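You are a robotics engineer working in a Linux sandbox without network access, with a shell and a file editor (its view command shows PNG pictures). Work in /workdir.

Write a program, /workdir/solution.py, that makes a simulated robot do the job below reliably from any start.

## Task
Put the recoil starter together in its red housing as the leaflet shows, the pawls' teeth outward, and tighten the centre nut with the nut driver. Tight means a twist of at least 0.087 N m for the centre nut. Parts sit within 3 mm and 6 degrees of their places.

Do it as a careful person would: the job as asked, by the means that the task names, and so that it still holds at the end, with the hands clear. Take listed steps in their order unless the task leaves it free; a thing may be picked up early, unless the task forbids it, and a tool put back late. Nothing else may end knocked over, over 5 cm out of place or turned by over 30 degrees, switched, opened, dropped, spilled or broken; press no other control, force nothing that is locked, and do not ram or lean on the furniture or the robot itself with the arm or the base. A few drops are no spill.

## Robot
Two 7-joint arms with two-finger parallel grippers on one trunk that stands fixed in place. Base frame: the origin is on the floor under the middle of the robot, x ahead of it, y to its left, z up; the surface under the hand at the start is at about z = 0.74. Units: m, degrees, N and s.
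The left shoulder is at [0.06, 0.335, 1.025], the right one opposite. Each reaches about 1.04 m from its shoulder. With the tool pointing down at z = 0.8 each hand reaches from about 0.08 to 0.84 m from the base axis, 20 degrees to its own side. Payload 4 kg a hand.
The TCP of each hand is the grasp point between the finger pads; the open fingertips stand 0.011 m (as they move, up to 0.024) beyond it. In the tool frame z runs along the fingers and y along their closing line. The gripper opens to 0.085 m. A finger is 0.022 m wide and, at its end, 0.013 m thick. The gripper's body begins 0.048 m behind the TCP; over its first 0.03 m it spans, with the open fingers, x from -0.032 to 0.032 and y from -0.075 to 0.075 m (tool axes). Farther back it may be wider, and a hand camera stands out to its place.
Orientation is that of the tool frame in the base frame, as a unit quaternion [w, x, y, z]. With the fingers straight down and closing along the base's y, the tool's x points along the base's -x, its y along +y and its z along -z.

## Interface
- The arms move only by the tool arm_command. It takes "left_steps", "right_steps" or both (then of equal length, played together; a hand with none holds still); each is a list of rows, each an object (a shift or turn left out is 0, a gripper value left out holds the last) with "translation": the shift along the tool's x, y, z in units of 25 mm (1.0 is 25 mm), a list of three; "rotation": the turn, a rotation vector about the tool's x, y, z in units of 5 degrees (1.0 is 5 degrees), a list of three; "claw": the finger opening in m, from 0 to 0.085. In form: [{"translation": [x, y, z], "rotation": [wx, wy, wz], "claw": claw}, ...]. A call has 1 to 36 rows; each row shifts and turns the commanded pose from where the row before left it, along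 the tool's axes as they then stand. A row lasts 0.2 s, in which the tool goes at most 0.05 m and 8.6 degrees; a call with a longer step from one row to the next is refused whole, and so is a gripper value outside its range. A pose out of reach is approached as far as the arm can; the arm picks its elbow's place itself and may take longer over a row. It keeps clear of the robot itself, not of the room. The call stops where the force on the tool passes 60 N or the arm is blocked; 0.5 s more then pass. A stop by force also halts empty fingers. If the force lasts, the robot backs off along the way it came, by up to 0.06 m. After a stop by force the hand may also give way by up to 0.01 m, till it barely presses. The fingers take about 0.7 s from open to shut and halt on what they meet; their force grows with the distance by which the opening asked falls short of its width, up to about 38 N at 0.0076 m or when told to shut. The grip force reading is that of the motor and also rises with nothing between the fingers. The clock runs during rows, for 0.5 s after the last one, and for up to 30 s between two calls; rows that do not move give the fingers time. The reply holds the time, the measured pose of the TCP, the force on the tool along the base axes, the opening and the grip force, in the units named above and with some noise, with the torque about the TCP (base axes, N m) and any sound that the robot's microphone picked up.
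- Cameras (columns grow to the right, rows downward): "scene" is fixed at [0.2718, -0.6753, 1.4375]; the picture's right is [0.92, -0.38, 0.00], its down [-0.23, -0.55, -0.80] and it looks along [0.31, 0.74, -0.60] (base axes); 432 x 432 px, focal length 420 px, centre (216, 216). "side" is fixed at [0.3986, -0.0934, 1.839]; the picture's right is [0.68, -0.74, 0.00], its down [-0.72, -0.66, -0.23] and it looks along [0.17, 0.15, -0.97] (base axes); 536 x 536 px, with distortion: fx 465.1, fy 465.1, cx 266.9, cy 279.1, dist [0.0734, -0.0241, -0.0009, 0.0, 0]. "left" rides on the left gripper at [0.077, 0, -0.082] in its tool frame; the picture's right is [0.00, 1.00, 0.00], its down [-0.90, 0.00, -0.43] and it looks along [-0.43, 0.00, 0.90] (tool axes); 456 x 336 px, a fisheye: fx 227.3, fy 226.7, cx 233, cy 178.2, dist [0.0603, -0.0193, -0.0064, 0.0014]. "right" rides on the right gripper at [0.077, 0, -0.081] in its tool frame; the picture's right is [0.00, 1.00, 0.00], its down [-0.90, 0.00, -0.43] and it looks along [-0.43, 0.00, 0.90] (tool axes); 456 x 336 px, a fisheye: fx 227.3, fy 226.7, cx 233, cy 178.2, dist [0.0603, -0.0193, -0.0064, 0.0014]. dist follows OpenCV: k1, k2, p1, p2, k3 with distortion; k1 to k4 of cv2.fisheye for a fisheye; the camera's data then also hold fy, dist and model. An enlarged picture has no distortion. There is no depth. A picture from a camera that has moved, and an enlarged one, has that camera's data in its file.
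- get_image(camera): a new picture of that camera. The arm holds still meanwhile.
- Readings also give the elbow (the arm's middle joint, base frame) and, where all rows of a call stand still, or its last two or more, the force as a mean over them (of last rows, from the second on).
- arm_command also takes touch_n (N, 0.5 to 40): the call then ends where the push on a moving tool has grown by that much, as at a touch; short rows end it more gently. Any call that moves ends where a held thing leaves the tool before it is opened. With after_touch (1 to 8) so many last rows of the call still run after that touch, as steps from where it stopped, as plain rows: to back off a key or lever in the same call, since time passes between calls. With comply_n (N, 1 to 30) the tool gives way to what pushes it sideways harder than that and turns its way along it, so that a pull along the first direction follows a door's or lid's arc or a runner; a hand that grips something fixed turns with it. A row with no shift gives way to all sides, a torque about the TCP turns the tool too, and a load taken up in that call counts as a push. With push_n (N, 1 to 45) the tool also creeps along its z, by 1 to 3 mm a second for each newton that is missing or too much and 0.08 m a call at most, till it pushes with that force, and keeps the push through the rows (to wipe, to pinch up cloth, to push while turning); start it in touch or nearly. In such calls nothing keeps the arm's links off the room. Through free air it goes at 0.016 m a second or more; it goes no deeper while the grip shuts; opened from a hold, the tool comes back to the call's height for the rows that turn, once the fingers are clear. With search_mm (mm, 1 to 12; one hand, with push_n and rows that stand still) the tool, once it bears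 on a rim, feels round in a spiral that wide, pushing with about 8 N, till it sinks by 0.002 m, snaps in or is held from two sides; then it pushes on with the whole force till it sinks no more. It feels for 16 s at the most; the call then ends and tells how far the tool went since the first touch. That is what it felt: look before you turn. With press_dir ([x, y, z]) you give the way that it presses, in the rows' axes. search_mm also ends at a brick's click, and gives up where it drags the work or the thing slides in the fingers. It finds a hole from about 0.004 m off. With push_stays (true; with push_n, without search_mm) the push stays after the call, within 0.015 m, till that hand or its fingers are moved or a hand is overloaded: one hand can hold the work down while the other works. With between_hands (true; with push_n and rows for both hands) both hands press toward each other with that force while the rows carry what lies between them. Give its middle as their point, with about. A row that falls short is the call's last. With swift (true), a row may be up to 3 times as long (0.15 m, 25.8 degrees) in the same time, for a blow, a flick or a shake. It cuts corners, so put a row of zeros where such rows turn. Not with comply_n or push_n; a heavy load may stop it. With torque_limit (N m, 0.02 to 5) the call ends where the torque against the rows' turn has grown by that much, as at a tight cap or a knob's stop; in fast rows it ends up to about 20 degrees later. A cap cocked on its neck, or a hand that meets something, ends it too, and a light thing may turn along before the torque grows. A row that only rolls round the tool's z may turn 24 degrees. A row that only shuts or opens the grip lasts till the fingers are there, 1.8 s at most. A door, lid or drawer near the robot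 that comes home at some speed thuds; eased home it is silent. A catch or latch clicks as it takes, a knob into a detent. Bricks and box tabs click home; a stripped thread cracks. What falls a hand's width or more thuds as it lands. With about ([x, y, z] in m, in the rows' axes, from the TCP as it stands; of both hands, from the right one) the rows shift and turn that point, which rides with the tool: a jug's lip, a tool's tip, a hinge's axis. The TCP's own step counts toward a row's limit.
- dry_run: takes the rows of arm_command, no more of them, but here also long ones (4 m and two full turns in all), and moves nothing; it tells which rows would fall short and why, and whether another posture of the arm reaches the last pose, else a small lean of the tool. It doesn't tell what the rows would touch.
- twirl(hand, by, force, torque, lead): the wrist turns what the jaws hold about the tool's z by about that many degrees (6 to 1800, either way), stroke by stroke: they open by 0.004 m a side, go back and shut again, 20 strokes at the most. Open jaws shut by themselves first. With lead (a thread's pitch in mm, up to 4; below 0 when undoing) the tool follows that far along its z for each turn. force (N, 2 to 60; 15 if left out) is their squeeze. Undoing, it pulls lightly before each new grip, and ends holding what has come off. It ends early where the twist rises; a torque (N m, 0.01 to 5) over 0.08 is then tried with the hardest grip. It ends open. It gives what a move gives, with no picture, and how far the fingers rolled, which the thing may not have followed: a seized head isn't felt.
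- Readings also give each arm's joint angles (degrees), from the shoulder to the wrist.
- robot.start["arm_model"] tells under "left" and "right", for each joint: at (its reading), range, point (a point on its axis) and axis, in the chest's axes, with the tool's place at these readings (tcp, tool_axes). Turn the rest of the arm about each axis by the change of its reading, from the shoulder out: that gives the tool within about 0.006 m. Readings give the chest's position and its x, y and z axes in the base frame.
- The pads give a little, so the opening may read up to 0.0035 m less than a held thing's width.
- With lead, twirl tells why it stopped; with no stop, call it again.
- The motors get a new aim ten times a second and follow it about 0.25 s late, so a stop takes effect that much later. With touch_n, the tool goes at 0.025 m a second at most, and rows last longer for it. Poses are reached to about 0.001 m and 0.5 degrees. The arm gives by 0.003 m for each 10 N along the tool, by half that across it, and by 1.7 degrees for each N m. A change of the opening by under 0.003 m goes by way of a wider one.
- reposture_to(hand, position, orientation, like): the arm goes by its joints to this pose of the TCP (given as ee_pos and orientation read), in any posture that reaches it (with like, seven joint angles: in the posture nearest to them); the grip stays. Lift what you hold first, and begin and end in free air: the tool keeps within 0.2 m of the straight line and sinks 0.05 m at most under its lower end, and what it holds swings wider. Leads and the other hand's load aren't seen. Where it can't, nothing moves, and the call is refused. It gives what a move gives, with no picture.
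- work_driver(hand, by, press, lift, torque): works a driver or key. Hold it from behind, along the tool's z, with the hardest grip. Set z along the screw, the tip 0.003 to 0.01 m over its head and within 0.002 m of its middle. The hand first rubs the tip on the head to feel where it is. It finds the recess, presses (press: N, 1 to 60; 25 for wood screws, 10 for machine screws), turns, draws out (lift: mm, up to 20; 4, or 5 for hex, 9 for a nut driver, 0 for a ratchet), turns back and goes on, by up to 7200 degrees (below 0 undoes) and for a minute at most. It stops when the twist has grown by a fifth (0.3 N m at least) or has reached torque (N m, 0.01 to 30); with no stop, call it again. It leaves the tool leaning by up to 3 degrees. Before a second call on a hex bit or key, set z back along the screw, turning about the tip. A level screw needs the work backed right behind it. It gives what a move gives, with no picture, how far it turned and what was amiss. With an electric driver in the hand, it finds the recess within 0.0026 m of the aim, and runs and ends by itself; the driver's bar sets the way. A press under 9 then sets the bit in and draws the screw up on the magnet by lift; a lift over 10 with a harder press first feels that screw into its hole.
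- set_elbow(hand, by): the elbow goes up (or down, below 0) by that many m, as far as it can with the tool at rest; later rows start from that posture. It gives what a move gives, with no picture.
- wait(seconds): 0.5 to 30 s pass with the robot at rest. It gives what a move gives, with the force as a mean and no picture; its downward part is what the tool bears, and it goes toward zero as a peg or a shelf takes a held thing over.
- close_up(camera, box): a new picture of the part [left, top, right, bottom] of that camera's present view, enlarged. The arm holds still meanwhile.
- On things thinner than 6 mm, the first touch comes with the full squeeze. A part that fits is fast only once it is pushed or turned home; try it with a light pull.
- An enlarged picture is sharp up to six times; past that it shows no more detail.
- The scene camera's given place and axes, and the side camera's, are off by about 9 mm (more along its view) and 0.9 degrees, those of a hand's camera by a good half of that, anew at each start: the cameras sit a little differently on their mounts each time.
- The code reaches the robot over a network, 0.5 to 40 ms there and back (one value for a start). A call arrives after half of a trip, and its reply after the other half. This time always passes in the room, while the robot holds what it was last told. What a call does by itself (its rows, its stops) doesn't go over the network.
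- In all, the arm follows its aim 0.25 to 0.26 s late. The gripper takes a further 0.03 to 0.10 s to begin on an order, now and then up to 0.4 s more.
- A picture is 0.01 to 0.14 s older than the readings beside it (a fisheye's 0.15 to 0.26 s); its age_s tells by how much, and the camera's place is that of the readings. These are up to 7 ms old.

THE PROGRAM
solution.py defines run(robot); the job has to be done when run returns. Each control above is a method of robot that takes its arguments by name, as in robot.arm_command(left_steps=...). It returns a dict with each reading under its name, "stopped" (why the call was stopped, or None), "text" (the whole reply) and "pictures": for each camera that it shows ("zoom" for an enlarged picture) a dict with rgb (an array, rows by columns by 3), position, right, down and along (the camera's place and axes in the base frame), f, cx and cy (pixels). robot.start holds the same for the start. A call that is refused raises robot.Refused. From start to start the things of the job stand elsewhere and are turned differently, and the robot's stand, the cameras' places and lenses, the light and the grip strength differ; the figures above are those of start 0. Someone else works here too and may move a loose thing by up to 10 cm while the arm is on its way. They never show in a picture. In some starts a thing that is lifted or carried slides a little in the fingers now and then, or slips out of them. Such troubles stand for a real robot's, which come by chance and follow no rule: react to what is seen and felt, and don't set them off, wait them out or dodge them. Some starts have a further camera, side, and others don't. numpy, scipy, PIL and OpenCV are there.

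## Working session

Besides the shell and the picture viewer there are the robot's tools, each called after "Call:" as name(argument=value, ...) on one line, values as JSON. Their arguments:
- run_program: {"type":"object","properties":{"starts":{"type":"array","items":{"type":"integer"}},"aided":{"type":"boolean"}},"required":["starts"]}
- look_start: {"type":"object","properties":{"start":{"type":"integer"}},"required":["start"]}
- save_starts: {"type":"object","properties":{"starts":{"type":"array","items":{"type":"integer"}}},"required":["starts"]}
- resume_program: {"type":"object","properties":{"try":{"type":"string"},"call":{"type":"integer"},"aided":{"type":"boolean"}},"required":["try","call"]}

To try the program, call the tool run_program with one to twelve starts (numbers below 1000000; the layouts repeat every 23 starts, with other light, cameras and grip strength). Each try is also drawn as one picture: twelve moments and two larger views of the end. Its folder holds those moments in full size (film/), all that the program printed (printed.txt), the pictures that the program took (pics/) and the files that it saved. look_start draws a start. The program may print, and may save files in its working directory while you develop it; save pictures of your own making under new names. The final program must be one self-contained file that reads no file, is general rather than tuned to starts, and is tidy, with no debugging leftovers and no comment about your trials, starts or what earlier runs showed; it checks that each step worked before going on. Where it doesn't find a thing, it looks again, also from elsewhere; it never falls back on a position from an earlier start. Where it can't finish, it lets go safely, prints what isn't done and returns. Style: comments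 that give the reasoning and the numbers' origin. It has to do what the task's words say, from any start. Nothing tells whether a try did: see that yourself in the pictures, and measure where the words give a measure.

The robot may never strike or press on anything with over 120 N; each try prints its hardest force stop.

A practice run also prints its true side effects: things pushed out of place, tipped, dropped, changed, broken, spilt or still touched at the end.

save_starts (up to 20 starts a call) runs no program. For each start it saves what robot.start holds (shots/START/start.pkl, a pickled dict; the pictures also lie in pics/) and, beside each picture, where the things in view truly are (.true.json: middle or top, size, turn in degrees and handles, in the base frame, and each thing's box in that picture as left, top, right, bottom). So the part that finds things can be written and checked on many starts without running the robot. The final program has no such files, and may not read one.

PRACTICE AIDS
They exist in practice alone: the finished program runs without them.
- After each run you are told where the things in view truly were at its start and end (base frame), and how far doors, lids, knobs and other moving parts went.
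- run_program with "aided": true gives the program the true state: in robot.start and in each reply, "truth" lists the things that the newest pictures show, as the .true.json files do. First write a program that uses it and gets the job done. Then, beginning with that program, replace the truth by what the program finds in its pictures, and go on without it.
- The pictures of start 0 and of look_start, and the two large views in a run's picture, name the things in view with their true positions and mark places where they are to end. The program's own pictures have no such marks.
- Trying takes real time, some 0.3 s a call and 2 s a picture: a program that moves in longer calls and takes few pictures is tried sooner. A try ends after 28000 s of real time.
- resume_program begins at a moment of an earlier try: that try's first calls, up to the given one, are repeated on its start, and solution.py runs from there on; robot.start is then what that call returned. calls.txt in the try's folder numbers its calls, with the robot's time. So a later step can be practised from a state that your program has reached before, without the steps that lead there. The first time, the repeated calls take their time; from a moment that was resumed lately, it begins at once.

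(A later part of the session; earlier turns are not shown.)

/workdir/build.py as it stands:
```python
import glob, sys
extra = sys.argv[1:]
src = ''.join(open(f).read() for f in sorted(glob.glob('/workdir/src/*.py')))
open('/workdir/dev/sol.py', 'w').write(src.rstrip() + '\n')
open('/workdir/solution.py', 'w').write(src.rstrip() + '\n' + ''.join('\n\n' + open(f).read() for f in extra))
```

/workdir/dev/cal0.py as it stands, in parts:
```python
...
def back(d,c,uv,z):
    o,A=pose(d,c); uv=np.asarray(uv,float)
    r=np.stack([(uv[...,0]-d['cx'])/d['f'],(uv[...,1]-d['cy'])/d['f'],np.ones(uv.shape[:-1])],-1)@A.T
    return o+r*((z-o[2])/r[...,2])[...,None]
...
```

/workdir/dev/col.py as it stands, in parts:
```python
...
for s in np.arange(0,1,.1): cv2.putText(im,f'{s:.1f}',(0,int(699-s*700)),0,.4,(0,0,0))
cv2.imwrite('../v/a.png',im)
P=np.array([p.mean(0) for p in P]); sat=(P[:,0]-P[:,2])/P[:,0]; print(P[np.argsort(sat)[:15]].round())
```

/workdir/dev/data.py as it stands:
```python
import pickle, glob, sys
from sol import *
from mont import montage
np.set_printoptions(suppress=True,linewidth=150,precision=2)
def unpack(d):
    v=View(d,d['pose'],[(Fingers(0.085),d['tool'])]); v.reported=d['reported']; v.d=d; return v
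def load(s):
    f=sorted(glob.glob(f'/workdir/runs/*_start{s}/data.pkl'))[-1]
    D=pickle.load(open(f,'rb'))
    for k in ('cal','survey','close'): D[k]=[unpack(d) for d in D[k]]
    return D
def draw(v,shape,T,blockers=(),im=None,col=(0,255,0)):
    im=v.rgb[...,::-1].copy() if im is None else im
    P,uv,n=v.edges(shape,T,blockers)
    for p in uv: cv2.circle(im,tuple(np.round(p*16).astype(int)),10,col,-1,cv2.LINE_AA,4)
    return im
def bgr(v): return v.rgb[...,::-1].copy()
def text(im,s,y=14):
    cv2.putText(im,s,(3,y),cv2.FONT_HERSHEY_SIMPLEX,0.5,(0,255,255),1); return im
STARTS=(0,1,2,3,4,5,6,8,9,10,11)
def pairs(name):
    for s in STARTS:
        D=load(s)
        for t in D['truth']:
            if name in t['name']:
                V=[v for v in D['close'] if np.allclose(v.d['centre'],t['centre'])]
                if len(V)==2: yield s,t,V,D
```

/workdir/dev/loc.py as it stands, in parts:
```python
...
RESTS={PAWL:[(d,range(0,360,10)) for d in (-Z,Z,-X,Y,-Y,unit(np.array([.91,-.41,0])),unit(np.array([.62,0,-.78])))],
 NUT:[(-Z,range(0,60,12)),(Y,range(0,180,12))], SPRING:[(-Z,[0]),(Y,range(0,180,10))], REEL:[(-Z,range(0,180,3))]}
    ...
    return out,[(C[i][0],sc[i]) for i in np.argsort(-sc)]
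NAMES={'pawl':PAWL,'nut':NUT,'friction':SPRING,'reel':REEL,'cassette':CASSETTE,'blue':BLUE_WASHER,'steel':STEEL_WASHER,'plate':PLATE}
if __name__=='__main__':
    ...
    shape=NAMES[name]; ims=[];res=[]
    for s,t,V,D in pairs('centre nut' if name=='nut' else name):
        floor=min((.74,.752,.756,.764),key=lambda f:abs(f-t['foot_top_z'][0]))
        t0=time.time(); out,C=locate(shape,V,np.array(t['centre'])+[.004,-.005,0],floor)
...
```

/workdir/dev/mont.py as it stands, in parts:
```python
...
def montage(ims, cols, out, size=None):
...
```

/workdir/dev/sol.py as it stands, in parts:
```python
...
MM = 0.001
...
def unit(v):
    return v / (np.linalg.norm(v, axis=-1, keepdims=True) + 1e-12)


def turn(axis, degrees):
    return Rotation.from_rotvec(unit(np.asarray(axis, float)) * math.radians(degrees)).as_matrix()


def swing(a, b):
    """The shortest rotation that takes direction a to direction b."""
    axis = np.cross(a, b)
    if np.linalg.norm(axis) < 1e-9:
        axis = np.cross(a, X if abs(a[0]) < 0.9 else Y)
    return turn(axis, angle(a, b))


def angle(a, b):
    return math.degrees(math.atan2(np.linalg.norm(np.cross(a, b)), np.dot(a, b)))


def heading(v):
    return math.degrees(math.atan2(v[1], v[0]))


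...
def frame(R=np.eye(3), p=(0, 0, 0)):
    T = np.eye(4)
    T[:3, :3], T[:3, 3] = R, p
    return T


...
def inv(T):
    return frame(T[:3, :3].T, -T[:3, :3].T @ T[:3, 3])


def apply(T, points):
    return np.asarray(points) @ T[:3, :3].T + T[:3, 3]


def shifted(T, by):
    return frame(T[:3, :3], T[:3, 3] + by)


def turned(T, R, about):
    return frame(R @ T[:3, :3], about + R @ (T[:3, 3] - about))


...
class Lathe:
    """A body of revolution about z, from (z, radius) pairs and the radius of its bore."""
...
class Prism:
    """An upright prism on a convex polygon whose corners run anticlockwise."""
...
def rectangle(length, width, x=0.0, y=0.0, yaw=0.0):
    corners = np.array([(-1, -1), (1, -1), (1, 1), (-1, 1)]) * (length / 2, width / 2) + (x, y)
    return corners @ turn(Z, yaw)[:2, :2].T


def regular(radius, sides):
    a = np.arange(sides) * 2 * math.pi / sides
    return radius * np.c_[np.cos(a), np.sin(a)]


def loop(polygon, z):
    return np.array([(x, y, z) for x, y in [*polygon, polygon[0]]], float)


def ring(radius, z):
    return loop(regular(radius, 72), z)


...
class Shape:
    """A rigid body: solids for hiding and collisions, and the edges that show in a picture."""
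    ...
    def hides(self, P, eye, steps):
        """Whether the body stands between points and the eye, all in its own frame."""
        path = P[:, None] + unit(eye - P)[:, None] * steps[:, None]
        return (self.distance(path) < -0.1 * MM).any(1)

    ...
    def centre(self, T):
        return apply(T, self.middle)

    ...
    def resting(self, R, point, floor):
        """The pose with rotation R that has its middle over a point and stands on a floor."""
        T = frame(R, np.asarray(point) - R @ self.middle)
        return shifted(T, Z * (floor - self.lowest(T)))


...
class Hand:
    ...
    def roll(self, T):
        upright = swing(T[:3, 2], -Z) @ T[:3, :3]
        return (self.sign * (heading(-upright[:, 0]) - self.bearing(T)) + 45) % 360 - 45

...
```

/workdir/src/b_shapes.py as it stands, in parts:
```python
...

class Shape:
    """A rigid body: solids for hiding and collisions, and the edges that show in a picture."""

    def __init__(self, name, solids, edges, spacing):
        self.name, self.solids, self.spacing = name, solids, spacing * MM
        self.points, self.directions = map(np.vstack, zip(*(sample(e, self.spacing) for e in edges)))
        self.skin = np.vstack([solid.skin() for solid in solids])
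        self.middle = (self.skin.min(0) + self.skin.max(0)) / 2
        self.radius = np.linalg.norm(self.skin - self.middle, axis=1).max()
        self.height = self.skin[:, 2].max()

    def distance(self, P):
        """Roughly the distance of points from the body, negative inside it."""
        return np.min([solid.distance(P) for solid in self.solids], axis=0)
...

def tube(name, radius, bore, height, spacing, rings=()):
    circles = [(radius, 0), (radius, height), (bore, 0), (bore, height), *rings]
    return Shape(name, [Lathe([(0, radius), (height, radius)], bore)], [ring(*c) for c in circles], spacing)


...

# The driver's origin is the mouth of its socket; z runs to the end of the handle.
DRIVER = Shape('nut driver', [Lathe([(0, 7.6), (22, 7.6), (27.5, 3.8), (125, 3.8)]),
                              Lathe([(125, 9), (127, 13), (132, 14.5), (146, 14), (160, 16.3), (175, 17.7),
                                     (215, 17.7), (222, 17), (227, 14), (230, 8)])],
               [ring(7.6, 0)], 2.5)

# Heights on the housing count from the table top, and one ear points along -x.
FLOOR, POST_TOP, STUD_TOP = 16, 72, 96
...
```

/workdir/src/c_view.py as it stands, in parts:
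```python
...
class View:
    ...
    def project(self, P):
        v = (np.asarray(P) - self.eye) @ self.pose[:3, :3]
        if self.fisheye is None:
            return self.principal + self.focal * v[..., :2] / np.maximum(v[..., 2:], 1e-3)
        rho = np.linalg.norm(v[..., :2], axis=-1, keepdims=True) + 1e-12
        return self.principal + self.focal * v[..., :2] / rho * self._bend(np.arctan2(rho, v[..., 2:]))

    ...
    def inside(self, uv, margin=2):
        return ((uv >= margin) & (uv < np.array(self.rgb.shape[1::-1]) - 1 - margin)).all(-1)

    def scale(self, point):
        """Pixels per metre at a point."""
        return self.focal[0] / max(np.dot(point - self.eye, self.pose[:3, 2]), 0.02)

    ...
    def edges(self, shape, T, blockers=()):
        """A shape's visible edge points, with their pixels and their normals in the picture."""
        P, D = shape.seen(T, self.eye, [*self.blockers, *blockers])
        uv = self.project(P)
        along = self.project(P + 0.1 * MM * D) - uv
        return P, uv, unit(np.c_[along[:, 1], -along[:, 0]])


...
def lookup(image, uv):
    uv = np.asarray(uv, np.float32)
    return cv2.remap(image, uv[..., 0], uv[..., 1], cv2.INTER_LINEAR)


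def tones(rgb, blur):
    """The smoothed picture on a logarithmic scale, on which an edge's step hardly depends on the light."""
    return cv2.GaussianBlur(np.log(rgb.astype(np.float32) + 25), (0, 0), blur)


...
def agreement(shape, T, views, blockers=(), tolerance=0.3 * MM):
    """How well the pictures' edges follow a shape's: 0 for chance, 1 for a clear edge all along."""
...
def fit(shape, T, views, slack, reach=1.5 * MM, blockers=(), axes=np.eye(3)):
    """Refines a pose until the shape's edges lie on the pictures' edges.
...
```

```bash
cd /workdir/dev && cat > dims.py <<'EOF'
from loc import *
def pawl(p):
    bar=Prism([(p['w'],p['l']),(-p['w'],p['l']),(-p['w'],-p['l2']+p['c']),(-p['w']+.3*p['c'],-p['l2']+.3*p['c']),(-p['w']+p['c'],-p['l2']),(p['w']-p['c'],-p['l2']),(p['w']-.3*p['c'],-p['l2']+.3*p['c']),(p['w'],-p['l2']+p['c'])],0,p['h'])
    w,l,h,tx,ty,tz=p['w'],p['l'],p['h'],p['tx'],p['ty'],p['tz']
    tooth=Prism([(4,l),(4,ty),(w,ty),(tx,l)],tz,h)
    return Shape('p',[bar,tooth],[loop(bar.polygon,0),loop([*bar.polygon[1:],(w,ty),(tx,l)],h),[(w,l,0),(w,l,tz),(tx,l,tz),(w,ty,tz)],[(tx,l,tz),(tx,l,h)],[(-w,l,0),(-w,l,h)]],1.0)
def nut(p):
    b=Prism(regular(p['R'],6),0,p['h']); return Shape('n',[b],b.edges()+[ring(p['r'],0),ring(p['r'],p['h'])],0.7)
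def tub(p): return Shape('t',[Lathe([(0,p['R']),(p['h'],p['R'])],p['r'])],[ring(p['R'],0),ring(p['R'],p['h']),ring(p['r'],0),ring(p['r'],p['h'])],1.5)
def plate(p): return Shape('g',[Lathe([(0,p['R']),(p['t'],p['R'])],p['r']),Lathe([(p['t'],p['Rh']),(p['h'],p['Rh'])],p['r'])],[ring(p['R'],0),ring(p['R'],p['t']),ring(p['Rh'],p['t']),ring(p['Rh'],p['h']),ring(p['r'],p['h'])],2)
def reel(p):
    b=Prism(rectangle(p['L'],p['W']),p['t'],p['h'])
    return Shape('r',[Lathe([(0,p['R']),(p['t'],p['R'])],7.6),b],[ring(p['R'],0),ring(p['R'],p['t']),ring(p['r'],p['h']),*b.edges()]+[loop(rectangle(p['pw'],p['pl'],k*p['px']),p['h']) for k in (1,-1)],2)
M={'pawl':(pawl,dict(w=5,l=12,l2=12,c=3,h=15,tx=15,ty=-2.4,tz=8)),'nut':(nut,dict(R=5.7,h=4.8,r=3.1)),'friction':(tub,dict(R=10.3,r=8,h=12)),'blue':(tub,dict(R=17,r=7.7,h=5)),
 'steel':(tub,dict(R=11,r=3.3,h=2)),'cassette':(tub,dict(R=29,r=7.7,h=12)),'plate':(plate,dict(R=34,t=2,Rh=14,h=12,r=3.4)),'reel':(reel,dict(R=69.5,t=16,L=79,W=47,h=30,r=7.6,pw=11.2,pl=25,px=26.5))}
def offsets(v,img,uv,n,span):
    o=np.arange(-round(4*span)-2,round(4*span)+3)/2
    prof=lookup(img,uv[:,None]+o[:,None]*n[:,None]); step=np.linalg.norm(prof[:,3:-1]-prof[:,1:-3],axis=2); o=o[2:-2]
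    crest=(step>=np.roll(step,1,1))&(step>=np.roll(step,-1,1)); merit=crest*step/(step+.1)*np.exp(-.5*(o/span)**2)
    k=merit[:,1:-1].argmax(1)+1; l,t,r=(step[np.arange(len(uv)),k+j] for j in (-1,0,1))
    return o[k]+np.clip(.25*(r-l)/np.maximum(2*t-l-r,1e-6),-.25,.25), t/(t+.05)
for name in sys.argv[1:]:
    build,p=M[name]; keys=list(p); res=pickle.load(open(name+'.pkl','rb')); S=[]
    for (s,t,V,D),(_,_,k,T) in zip(pairs('centre nut' if name=='nut' else name),res):
        if t['tilt']==6 or k>3 or (name=='friction' and k): continue
        floor=min((.74,.752,.756,.764),key=lambda f:abs(f-t['foot_top_z'][0])); d=RESTS.get(NAMES[name],[(-Z,)])[k][0]
        R=swing(T[:3,:3]@d,-Z)@T[:3,:3]; T=NAMES[name].resting(R,NAMES[name].centre(T),floor)
        S.append([V,T,[tones(v.rgb,.8) for v in V]])
    for it in range(7):
        sh=build(p); ds=[build({**p,k:p[k]+1e-3}) for k in keys]; ds=[(d.points-sh.points)/1e-3 if d.points.shape==sh.points.shape else 0*sh.points for d in ds]
        A=[];b=[];w=[]
        for i,(V,T,I) in enumerate(S):
            for v,img in zip(V,I):
                keep=~sh.hides(sh.points,apply(inv(T),v.eye),np.geomspace(.4*MM,2*sh.radius,14))
                P=apply(T,sh.points[keep]); uv=v.project(P); al=v.project(P+1e-4*sh.directions[keep]@T[:3,:3].T)-uv; n=unit(np.c_[al[:,1],-al[:,0]])
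                sc=v.scale(T[:3,3])*MM
                o,ww=offsets(v,img,uv,n,max(1.2,(1.0 if it<3 else .5)*sc))
                sl=np.stack([((v.project(P+MM*a)-uv)*n).sum(1) for a in np.eye(3)],1)/sc
                J=np.zeros((len(P),len(keys)+4*len(S)))
                for j,d in enumerate(ds): J[:,j]=(sl*(d[keep]@T[:3,:3].T)).sum(1)/MM
                J[:,len(keys)+4*i:][:,:3]=sl; J[:,len(keys)+4*i+3]=np.cross(P-T[:3,3],sl)[:,2]/MM*np.radians(1)
                A.append(J);b.append(o/sc);w.append(ww)
        A,b,w=np.vstack(A),np.concatenate(b),np.concatenate(w); x=np.zeros(A.shape[1])
        reg=np.r_[[.3]*len(keys),[.01,.01,1e4,.01]*len(S)]
        for _ in range(5):
            W=w/(1+((b-A@x)/(.5 if it<3 else .2))**2); x=np.linalg.solve((A.T*W)@A+np.diag(reg),(A.T*W)@b)
        p={k:p[k]+x[j] for j,k in enumerate(keys)}
        for i,s in enumerate(S):
            c=x[len(keys)+4*i:][:4]; s[1]=shifted(turned(s[1],turn(Z,c[3]),s[1][:3,3]),c[:3]*MM)
    print(name,{k:round(float(v),2) for k,v in p.items()},'med',np.median(np.abs(b-A@x)).round(3))
    sh=build(p); ims=[]
    for V,T,I in S[:4]:
        r=min(228,int(sh.radius*V[0].scale(T[:3,3])*1.15)); c=np.clip(V[0].project(sh.centre(T)),r,456-r).astype(int)
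        big=cv2.resize(bgr(V[0])[c[1]-r:c[1]+r,c[0]-r:c[0]+r],(400,400),interpolation=cv2.INTER_CUBIC)
        for q in V[0].edges(sh,T)[1]: cv2.circle(big,tuple(np.round(((q+.5-(c-r))*200/r-.5)*16).astype(int)),14,(0,255,0),-1,cv2.LINE_AA,4)
        ims.append(big)
    montage(ims,4,f'../v/d_{name}.png')
EOF
python3 dims.py pawl nut friction blue steel cassette plate reel; cd ../v; python3 -c "
import cv2,numpy as np
I=[cv2.imread(f'd_{n}.png')[:,:800] for n in 'pawl nut friction steel cassette reel'.split()]
cv2.imwrite('a.png',np.vstack([np.hstack(I[i:i+2]) for i in (0,2,4)]))"
```

```text
pawl {'w': 4.74, 'l': 11.85, 'l2': 11.82, 'c': 2.45, 'h': 14.77, 'tx': 14.66, 'ty': -2.67, 'tz': 6.65} med 0.12
nut {'R': 5.55, 'h': 4.55, 'r': 3.5} med 0.175
friction {'R': 9.98, 'r': 8.0, 'h': 12.02} med 0.141
blue {'R': 16.89, 'r': 7.73, 'h': 4.71} med 0.135
steel {'R': 10.51, 'r': 3.36, 'h': 1.88} med 0.115
cassette {'R': 29.01, 'r': 7.7, 'h': 11.8} med 0.166
plate {'R': 33.66, 't': 2.29, 'Rh': 13.64, 'h': 12.14, 'r': 3.5} med 0.136
reel {'R': 69.83, 't': 15.84, 'L': 79.75, 'W': 47.59, 'h': 29.54, 'r': 7.75, 'pw': 11.67, 'pl': 25.56, 'px': 26.94} med 0.173
```

View /workdir/v/a.png

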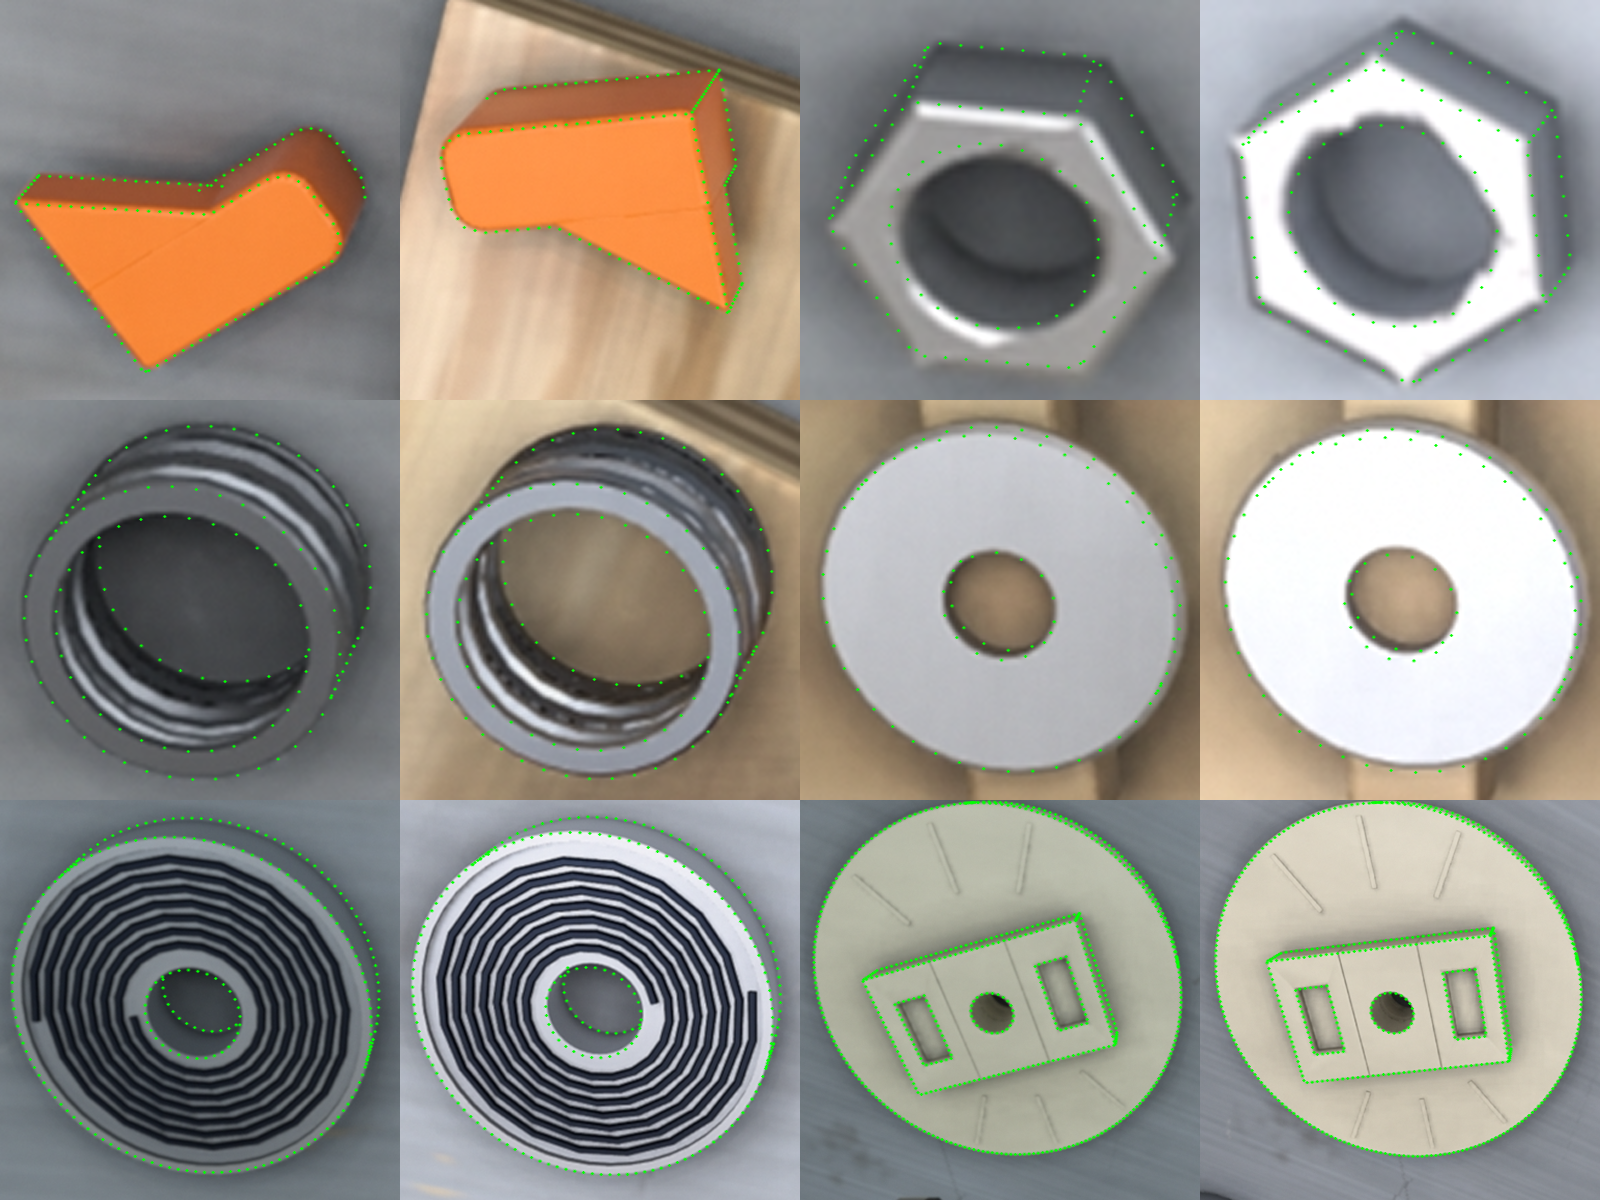

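```bash
cd /workdir && python3 - <<'EOF'
s=open('src/b_shapes.py').read()
a=s.index("def tube("); b=s.index("# The driver's origin")
s=s[:a]+'''def tube(name, radius, bore, height, spacing, **options):
    circles = [(radius, 0), (radius, height), (bore, 0), (bore, height)]
    return Shape(name, [Lathe([(0, radius), (height, radius)], bore)], [ring(*c) for c in circles], spacing, **options)


# The sizes are those of the edges as they show; the edges are bevelled by about 0.3 mm.
CASSETTE = tube('spring cassette', 29, 7.7, 12, 3)
BLUE_WASHER = tube('blue washer', 16.9, 7.7, 4.9, 2)
STEEL_WASHER = tube('steel washer', 10.7, 3.35, 1.9, 1.5)
SPRING = tube('friction spring', 10.1, 8, 12, 1.5, rests=[Rest(-Z), Rest(Y, 180, onto=-Z, short=30)])
PLATE = Shape('guide plate', [Lathe([(0, 33.7), (2.3, 33.7)], 3.5), Lathe([(2.3, 13.7), (12, 13.7)], 3.5)],
              [ring(33.7, 0), ring(33.7, 2.3), ring(13.7, 2.3), ring(13.7, 12), ring(3.5, 12)], 3)

NUT_BODY = Prism(regular(5.6, 6), 0, 4.7)       # M6: 10 mm across the flats, corners on x
NUT = Shape('centre nut', [NUT_BODY], NUT_BODY.edges() + [ring(3.45, 0), ring(3.45, 4.7)], 0.9,
            rests=[Rest(-Z, 60), Rest(Y, 180, onto=-Z, short=30)])

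POCKET_X, POCKET_FLOOR = 27, 23                 # the pockets lie on the reel's x axis
REEL_BLOCK = Prism(rectangle(79.8, 47.6), 16, 29.8)
REEL = Shape('rope reel', [Lathe([(0, 69.8), (16, 69.8)], 7.7), REEL_BLOCK],
             [ring(69.8, 0), ring(69.8, 16), ring(7.7, 29.8), *REEL_BLOCK.edges(),
              *(loop(rectangle(11.6, 25.5, x), 29.8) for x in (POCKET_X, -POCKET_X))], 3, rests=[Rest(-Z, 180)])

# The pawl is a bar along y, rounded at -y. Its tooth points along x and is flush with the bar's top.
# It stays upright only if it is set down squarely, but topples safely onto its broad back.
PAWL_BAR = Prism([(4.8, 11.9), (-4.8, 11.9), (-4.8, -9.4), (-4.1, -11.2), (-2.3, -11.9), (2.3, -11.9), (4.1, -11.2),
                  (4.8, -9.4)], 0, 14.9)
PAWL_TOOTH = Prism([(4, 11.9), (4, -2.7), (4.8, -2.7), (14.7, 11.9)], 6.8, 14.9)
PAWL = Shape('pawl', [PAWL_BAR, PAWL_TOOTH],
             [loop(PAWL_BAR.polygon, 0), loop([*PAWL_BAR.polygon[1:], *PAWL_TOOTH.polygon[2:]], 14.9),
              [(4.8, 11.9, 0), (4.8, 11.9, 6.8), (14.7, 11.9, 6.8), (4.8, -2.7, 6.8)],
              [(14.7, 11.9, 6.8), (14.7, 11.9, 14.9)], [(-4.8, 11.9, 0), (-4.8, 11.9, 14.9)]], 1.5,
             rests=[Rest(-Z, 360), Rest(-X, 360, onto=-Z, short=6), Rest(Z, 360, onto=-X, short=25),
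                    Rest(Y, 360, onto=-X, short=30), Rest(-Y, 360, onto=-X, short=30),
                    Rest((0.91, -0.41, 0), 360, onto=Y, short=28), Rest((0.57, 0, -0.82), 360, onto=-Z, short=0)])

'''+s[b:]
s=s.replace('''class Shape:
    """A rigid body: solids for hiding and collisions, and the edges that show in a picture."""

    def __init__(self, name, solids, edges, spacing):
        self.name, self.solids, self.spacing = name, solids, spacing * MM
''','''class Rest:
    """A way in which a part can lie.

    down is the part's own direction that then points down, and period the yaw after which it looks the same
    (0 if it is round). A part that lies wrongly is next turned onto another side; it may be let go short of
    that by some degrees, as it topples the rest of the way."""

    def __init__(self, down, period=0, onto=None, short=0):
        self.down, self.period, self.onto, self.short = unit(np.array(down, float)), period, onto, short

    def rotations(self, step):
        return [turn(Z, yaw) @ swing(self.down, -Z) for yaw in np.arange(0, max(self.period, 1), step)]


class Shape:
    """A rigid body: solids for hiding and collisions, and the edges that show in a picture."""

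    def __init__(self, name, solids, edges, spacing, rests=(Rest(-Z),)):
        self.name, self.solids, self.spacing, self.rests = name, solids, spacing * MM, rests
''')
open('src/b_shapes.py','w').write(s)
EOF
python3 build.py dev/collect.py; cd dev; cat > drv.py <<'EOF'
from loc import *
ims=[];R=[]
for s,t,V,D in pairs('driver'):
    d=turn(Z,t['yaw'])@X; T=frame(swing(Z,unit(-d+0.05*Z)),np.array([*t['centre'][:2],.7476])+.1145*d)
    T=fit(DRIVER,T,V,[5*MM]*3+[3,3,3],3*MM);T=fit(DRIVER,T,V,[5*MM]*3+[3,3,3],1.5*MM)
    print(s,(T[2,3]-.74)*1000,90-angle(T[:3,2],Z),heading(-T[:3,2]),t['yaw'],(DRIVER.centre(T)-t['centre'])*1000,agreement(DRIVER,T,V))
    # measure the radius along the axis
    for v in V:
        z=np.arange(-4,236,.5)*MM; r=np.arange(-24,24.01,.25)*MM; A=apply(T,np.outer(z,Z)); side=unit(np.cross(T[:3,2],A-v.eye))
        R.append(lookup(v.rgb,v.project(A[None]+r[:,None,None]*side[None])).astype(float))
    if s<2: ims.append(cv2.resize(draw(V[0],DRIVER,T)[150:300],None,fx=2,fy=2))
m=np.mean(R,0).astype(np.uint8)[...,::-1]; m=cv2.resize(m,None,fx=3,fy=1.5,interpolation=cv2.INTER_CUBIC)
for z in range(0,240,10): cv2.putText(m,str(z),(int((z+4)*6),12),0,.35,(0,255,255)); cv2.line(m,(int((z+4)*6)+1,14),(int((z+4)*6)+1,24),(0,255,255))
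for L in DRIVER.solids:
    for z in np.arange(L.z[0],L.z[-1],.002):
        cv2.circle(m,(int((z/MM+4)*6+1),int((np.interp(z,L.z,L.r)/MM+24)*6)),1,(0,255,0),-1)
montage(ims+[m],1,'../v/a.png')
EOF
python3 drv.py
```

```text
0 9.081174955771099 0.1511363255251581 -103.23416157238725 -102.0 [ 1.58  2.23 -5.61] 0.6770081120757074
1 9.150379424732735 1.7401860734285464 -79.35118954883838 -80.0 [ 1.31  0.07 -2.36] 0.6417742624140325
2 6.284969849235433 -0.5963228457622876 -96.7371747999267 -95.0 [ 3.41  2.86 -9.91] 0.6652033978074274
3 10.393684833352346 -1.035558496963361 -95.54107821592159 -95.0 [ 2.33  0.24 -6.68] 0.6699769737466281
4 11.990375634325368 -3.04281937494126 -82.37217719137064 -81.0 [ 0.8   4.49 -9.12] 0.7155958136615146
5 9.358494195185752 -0.6074900104654404 -92.35212664863724 -91.0 [ 1.44  3.17 -6.86] 0.6768036178334832
6 6.015891277915353 0.2564083610464962 -90.73705418316226 -89.0 [ 2.58  1.18 -8.47] 0.6814203053123461
8 -9.55949348406726 6.206645791766192 -80.37492840510241 -82.0 [  3.19   0.25 -12.13] 0.697373420099054
9 8.72462764188886 3.063493068551324 -85.5232031712877 -86.0 [ 0.5  -0.19 -0.13] 0.6407038654793813
10 12.311651317680639 -0.4790305250323428 -72.28217598184492 -71.0 [-1.4   4.15 -3.66] 0.6202376020163181
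11 7.996784466650753 1.9293853785108581 -82.72291158131065 -83.0 [ 1.49  0.09 -3.14] 0.668833984009118
```

View /workdir/v/a.png

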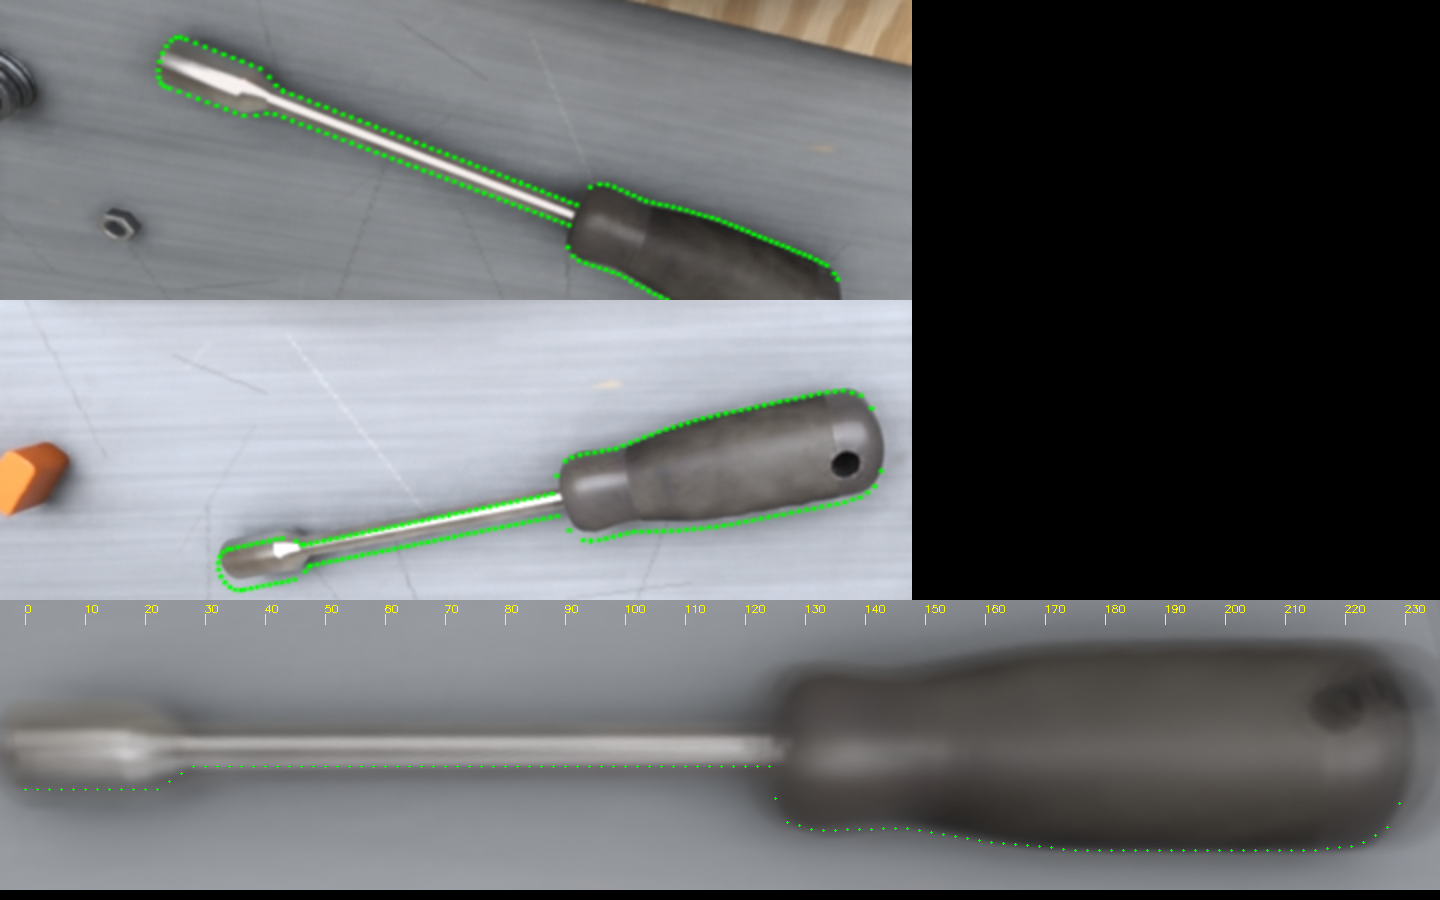

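```bash
cd /workdir/dev; cat > drv.py <<'EOF'
from loc import *
ims=[];R=[]
for s,t,V,D in pairs('driver'):
    d=turn(Z,t['yaw'])@X; T=frame(swing(Z,-d),np.array([*t['centre'][:2],.755])+.1145*d)
    V=V+[v for v in D['survey'] if v.inside(v.project(apply(T,np.outer([0,.1,.2],Z)))).any()]
    sl=[2*MM,2*MM,.01*MM,.01,.01,1]
    T=fit(DRIVER,T,V,sl,1.5*MM)
    print(s,len(V),heading(-T[:3,2]),t['yaw'],(DRIVER.centre(T)-t['centre'])*1000,agreement(DRIVER,T,V))
    for v in V[:2]:
        z=np.arange(-4,236,.5)*MM; r=np.arange(-24,24.01,.25)*MM; A=apply(T,np.outer(z,Z)); side=unit(np.cross(T[:3,2],A-v.eye))
        R.append(lookup(v.rgb,v.project(A[None]+r[:,None,None]*side[None])).astype(float))
for m in (np.mean(R,0),R[2],R[7]):
  m=m.astype(np.uint8)[...,::-1]; m=cv2.resize(m,None,fx=3,fy=1.5,interpolation=cv2.INTER_CUBIC)
  for z in range(0,240,10): cv2.putText(m,str(z),(int((z+4)*6),12),0,.35,(0,255,255)); cv2.line(m,(int((z+4)*6)+1,14),(int((z+4)*6)+1,24),(0,255,255))
  for L in DRIVER.solids:
    for z in np.arange(L.z[0],L.z[-1],.002):
       for k in (1,-1): cv2.circle(m,(int((z/MM+4)*6+1),int((k*np.interp(z,L.z,L.r)/MM+24)*6)),1,(0,255,0),-1)
  ims.append(m)
montage(ims,1,'../v/a.png')
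EOF
python3 drv.py; cd ..; ls runs/006_start0/pics | head -30 | tr '\n' ' '
```

```text
0 6 -102.29359068769944 -102.0 [1.09 1.16 0.01] 0.45312344528088655
1 4 -79.93733345938853 -80.0 [ 0.61 -0.23 -0.01] 0.5864517173262985
2 4 -95.23296604057305 -95.0 [0.7  0.12 0.  ] 0.5735868099195363
3 5 -95.3823551672399 -95.0 [ 0.46 -0.12  0.  ] 0.535844401724776
4 5 -80.79698563244172 -81.0 [ 0.42  1.52 -0.01] 0.5050833215991262
5 6 -91.02091714826327 -91.0 [1.53 0.55 0.  ] 0.6921889909875346
6 5 -89.19253661859365 -89.0 [ 1.38  0.36 -0.  ] 0.49649478550846576
8 4 -82.00718586091548 -82.0 [ 0.21 -0.1  -0.  ] 0.571012794810107
9 4 -86.39664476104788 -86.0 [ 0.5  0.  -0. ] 0.5783592463758842
10 5 -71.4661346682072 -71.0 [ 1.18  0.29 -0.01] 0.6616938287125891
11 4 -83.51973454576016 -83.0 [ 0.33  0.08 -0.  ] 0.5910456464690613
000_left.json 000_left.png 000_right.json 000_right.png 000_scene.json 000_scene.png 000_side.json 000_side.png 081_zoom.json 081_zoom.png 084_zoom.json 084_zoom.png 088_zoom.json 088_zoom.png 091_zoom.json 091_zoom.png 095_zoom.json 095_zoom.png 098_zoom.json 098_zoom.png 102_zoom.json 102_zoom.png 106_zoom.json 106_zoom.png 109_zoom.json 109_zoom.png 113_zoom.json 113_zoom.png 116_zoom.json 116_zoom.png 
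```

View /workdir/v/a.png

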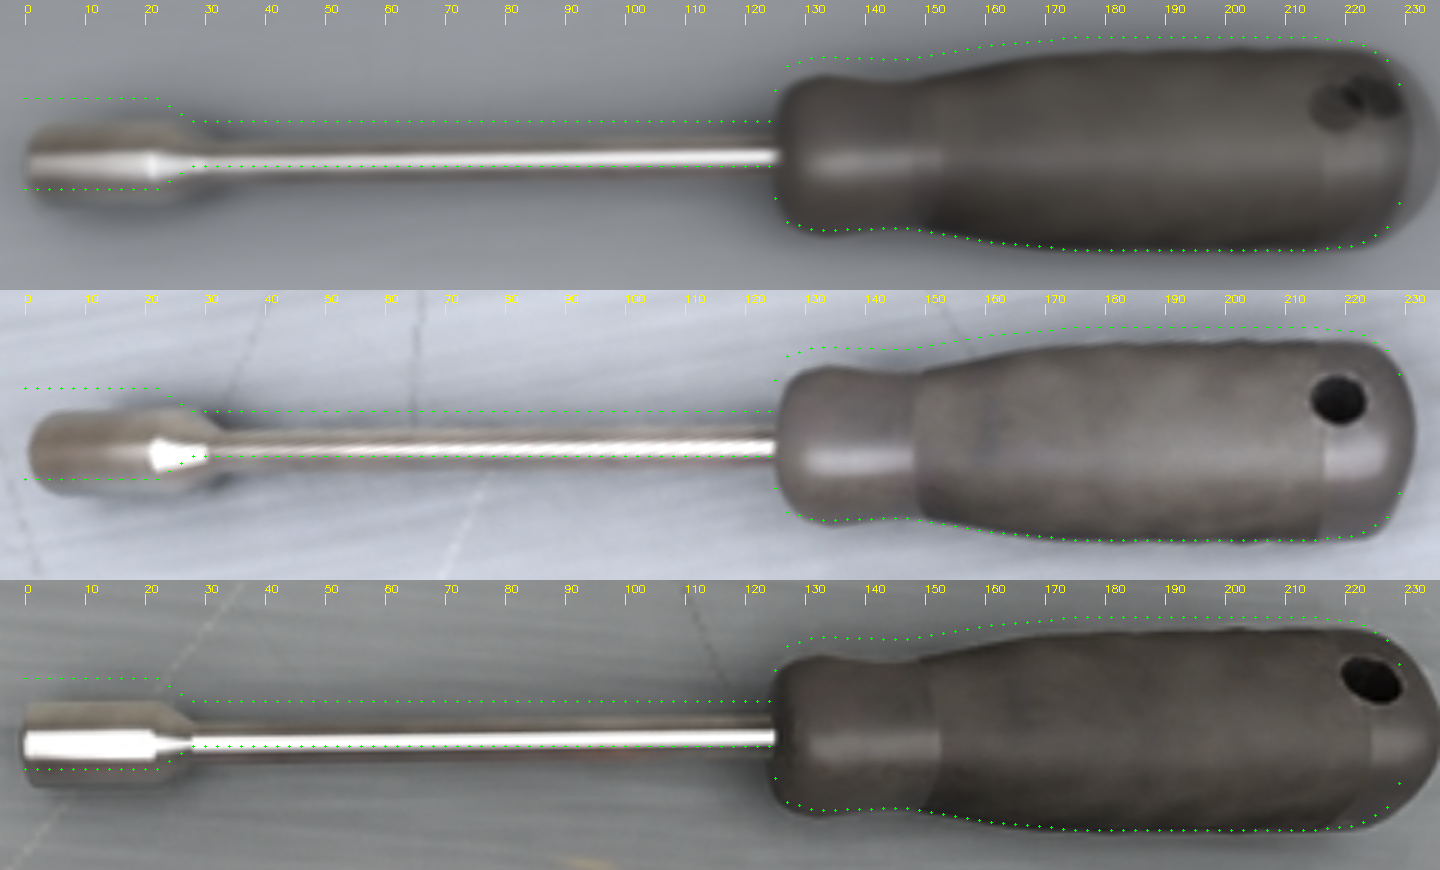

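```bash
cd /workdir; python3 - <<'EOF'
s=open('src/b_shapes.py').read()
a=s.index("# The driver's origin"); b=s.index("# Heights on the housing")
s=s[:a]+'''# The driver's origin is the mouth of its socket; z runs to the end of the handle, which is 34 mm wide and
# 30 mm high as it lies. It rests on the socket and the handle, so its axis rises by 2.5 degrees.
DRIVER = Shape('nut driver', [Lathe([(0, 6.8), (22, 6.8), (28, 3.1), (125, 3.1)]),
                              Lathe([(125, 8), (127, 11.5), (132, 13.2), (146, 12.3), (160, 15), (175, 16.5),
                                     (215, 16.8), (222, 16), (227, 13), (230, 7)])],
               [ring(6.8, 0), ring(8, 125), ring(9, 229.5)], 2.5, rests=[Rest((1, 0, -0.044), 360)])

'''+s[b:]
open('src/b_shapes.py','w').write(s)
EOF
python3 build.py dev/collect.py; cd dev; sed -i 's/T=frame(swing(Z,-d),np.array(\[\*t\[.centre.\]\[:2\],.755\])+.1145\*d)/T=frame(swing(Z,unit(-d+.044*Z)),np.array([*t["centre"][:2],.7468])+.1145*d)/' drv.py; python3 drv.py
```

```text
0 6 -101.72218019421052 -102.0 [ 0.47  0.3  -3.14] 0.5804740931607161
1 4 -79.713866652436 -80.0 [-0.47  0.77 -3.15] 0.6437967094074208
2 4 -95.18934624083847 -95.0 [-0.1   0.43 -3.14] 0.6491047778813414
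3 5 -94.4768650281796 -95.0 [ 0.54 -0.29 -3.14] 0.6059254200603604
4 5 -80.5950726267386 -81.0 [-0.73  0.96 -3.15] 0.6376703869875081
5 6 -91.58583958119948 -91.0 [-0.37  0.87 -3.14] 0.6753426277679121
6 5 -89.83886577047048 -89.0 [-0.52  1.18 -3.15] 0.637927268352878
8 4 -81.29315758061394 -82.0 [ 0.1  -0.16 -3.15] 0.616762619074064
9 4 -86.13626122147605 -86.0 [-0.35  0.09 -3.15] 0.6235261045585562
10 5 -71.03925613267151 -71.0 [ 0.38  0.32 -3.16] 0.6912560944368555
11 4 -82.48301497723476 -83.0 [ 0.66  0.9  -3.15] 0.6652548776684348
```

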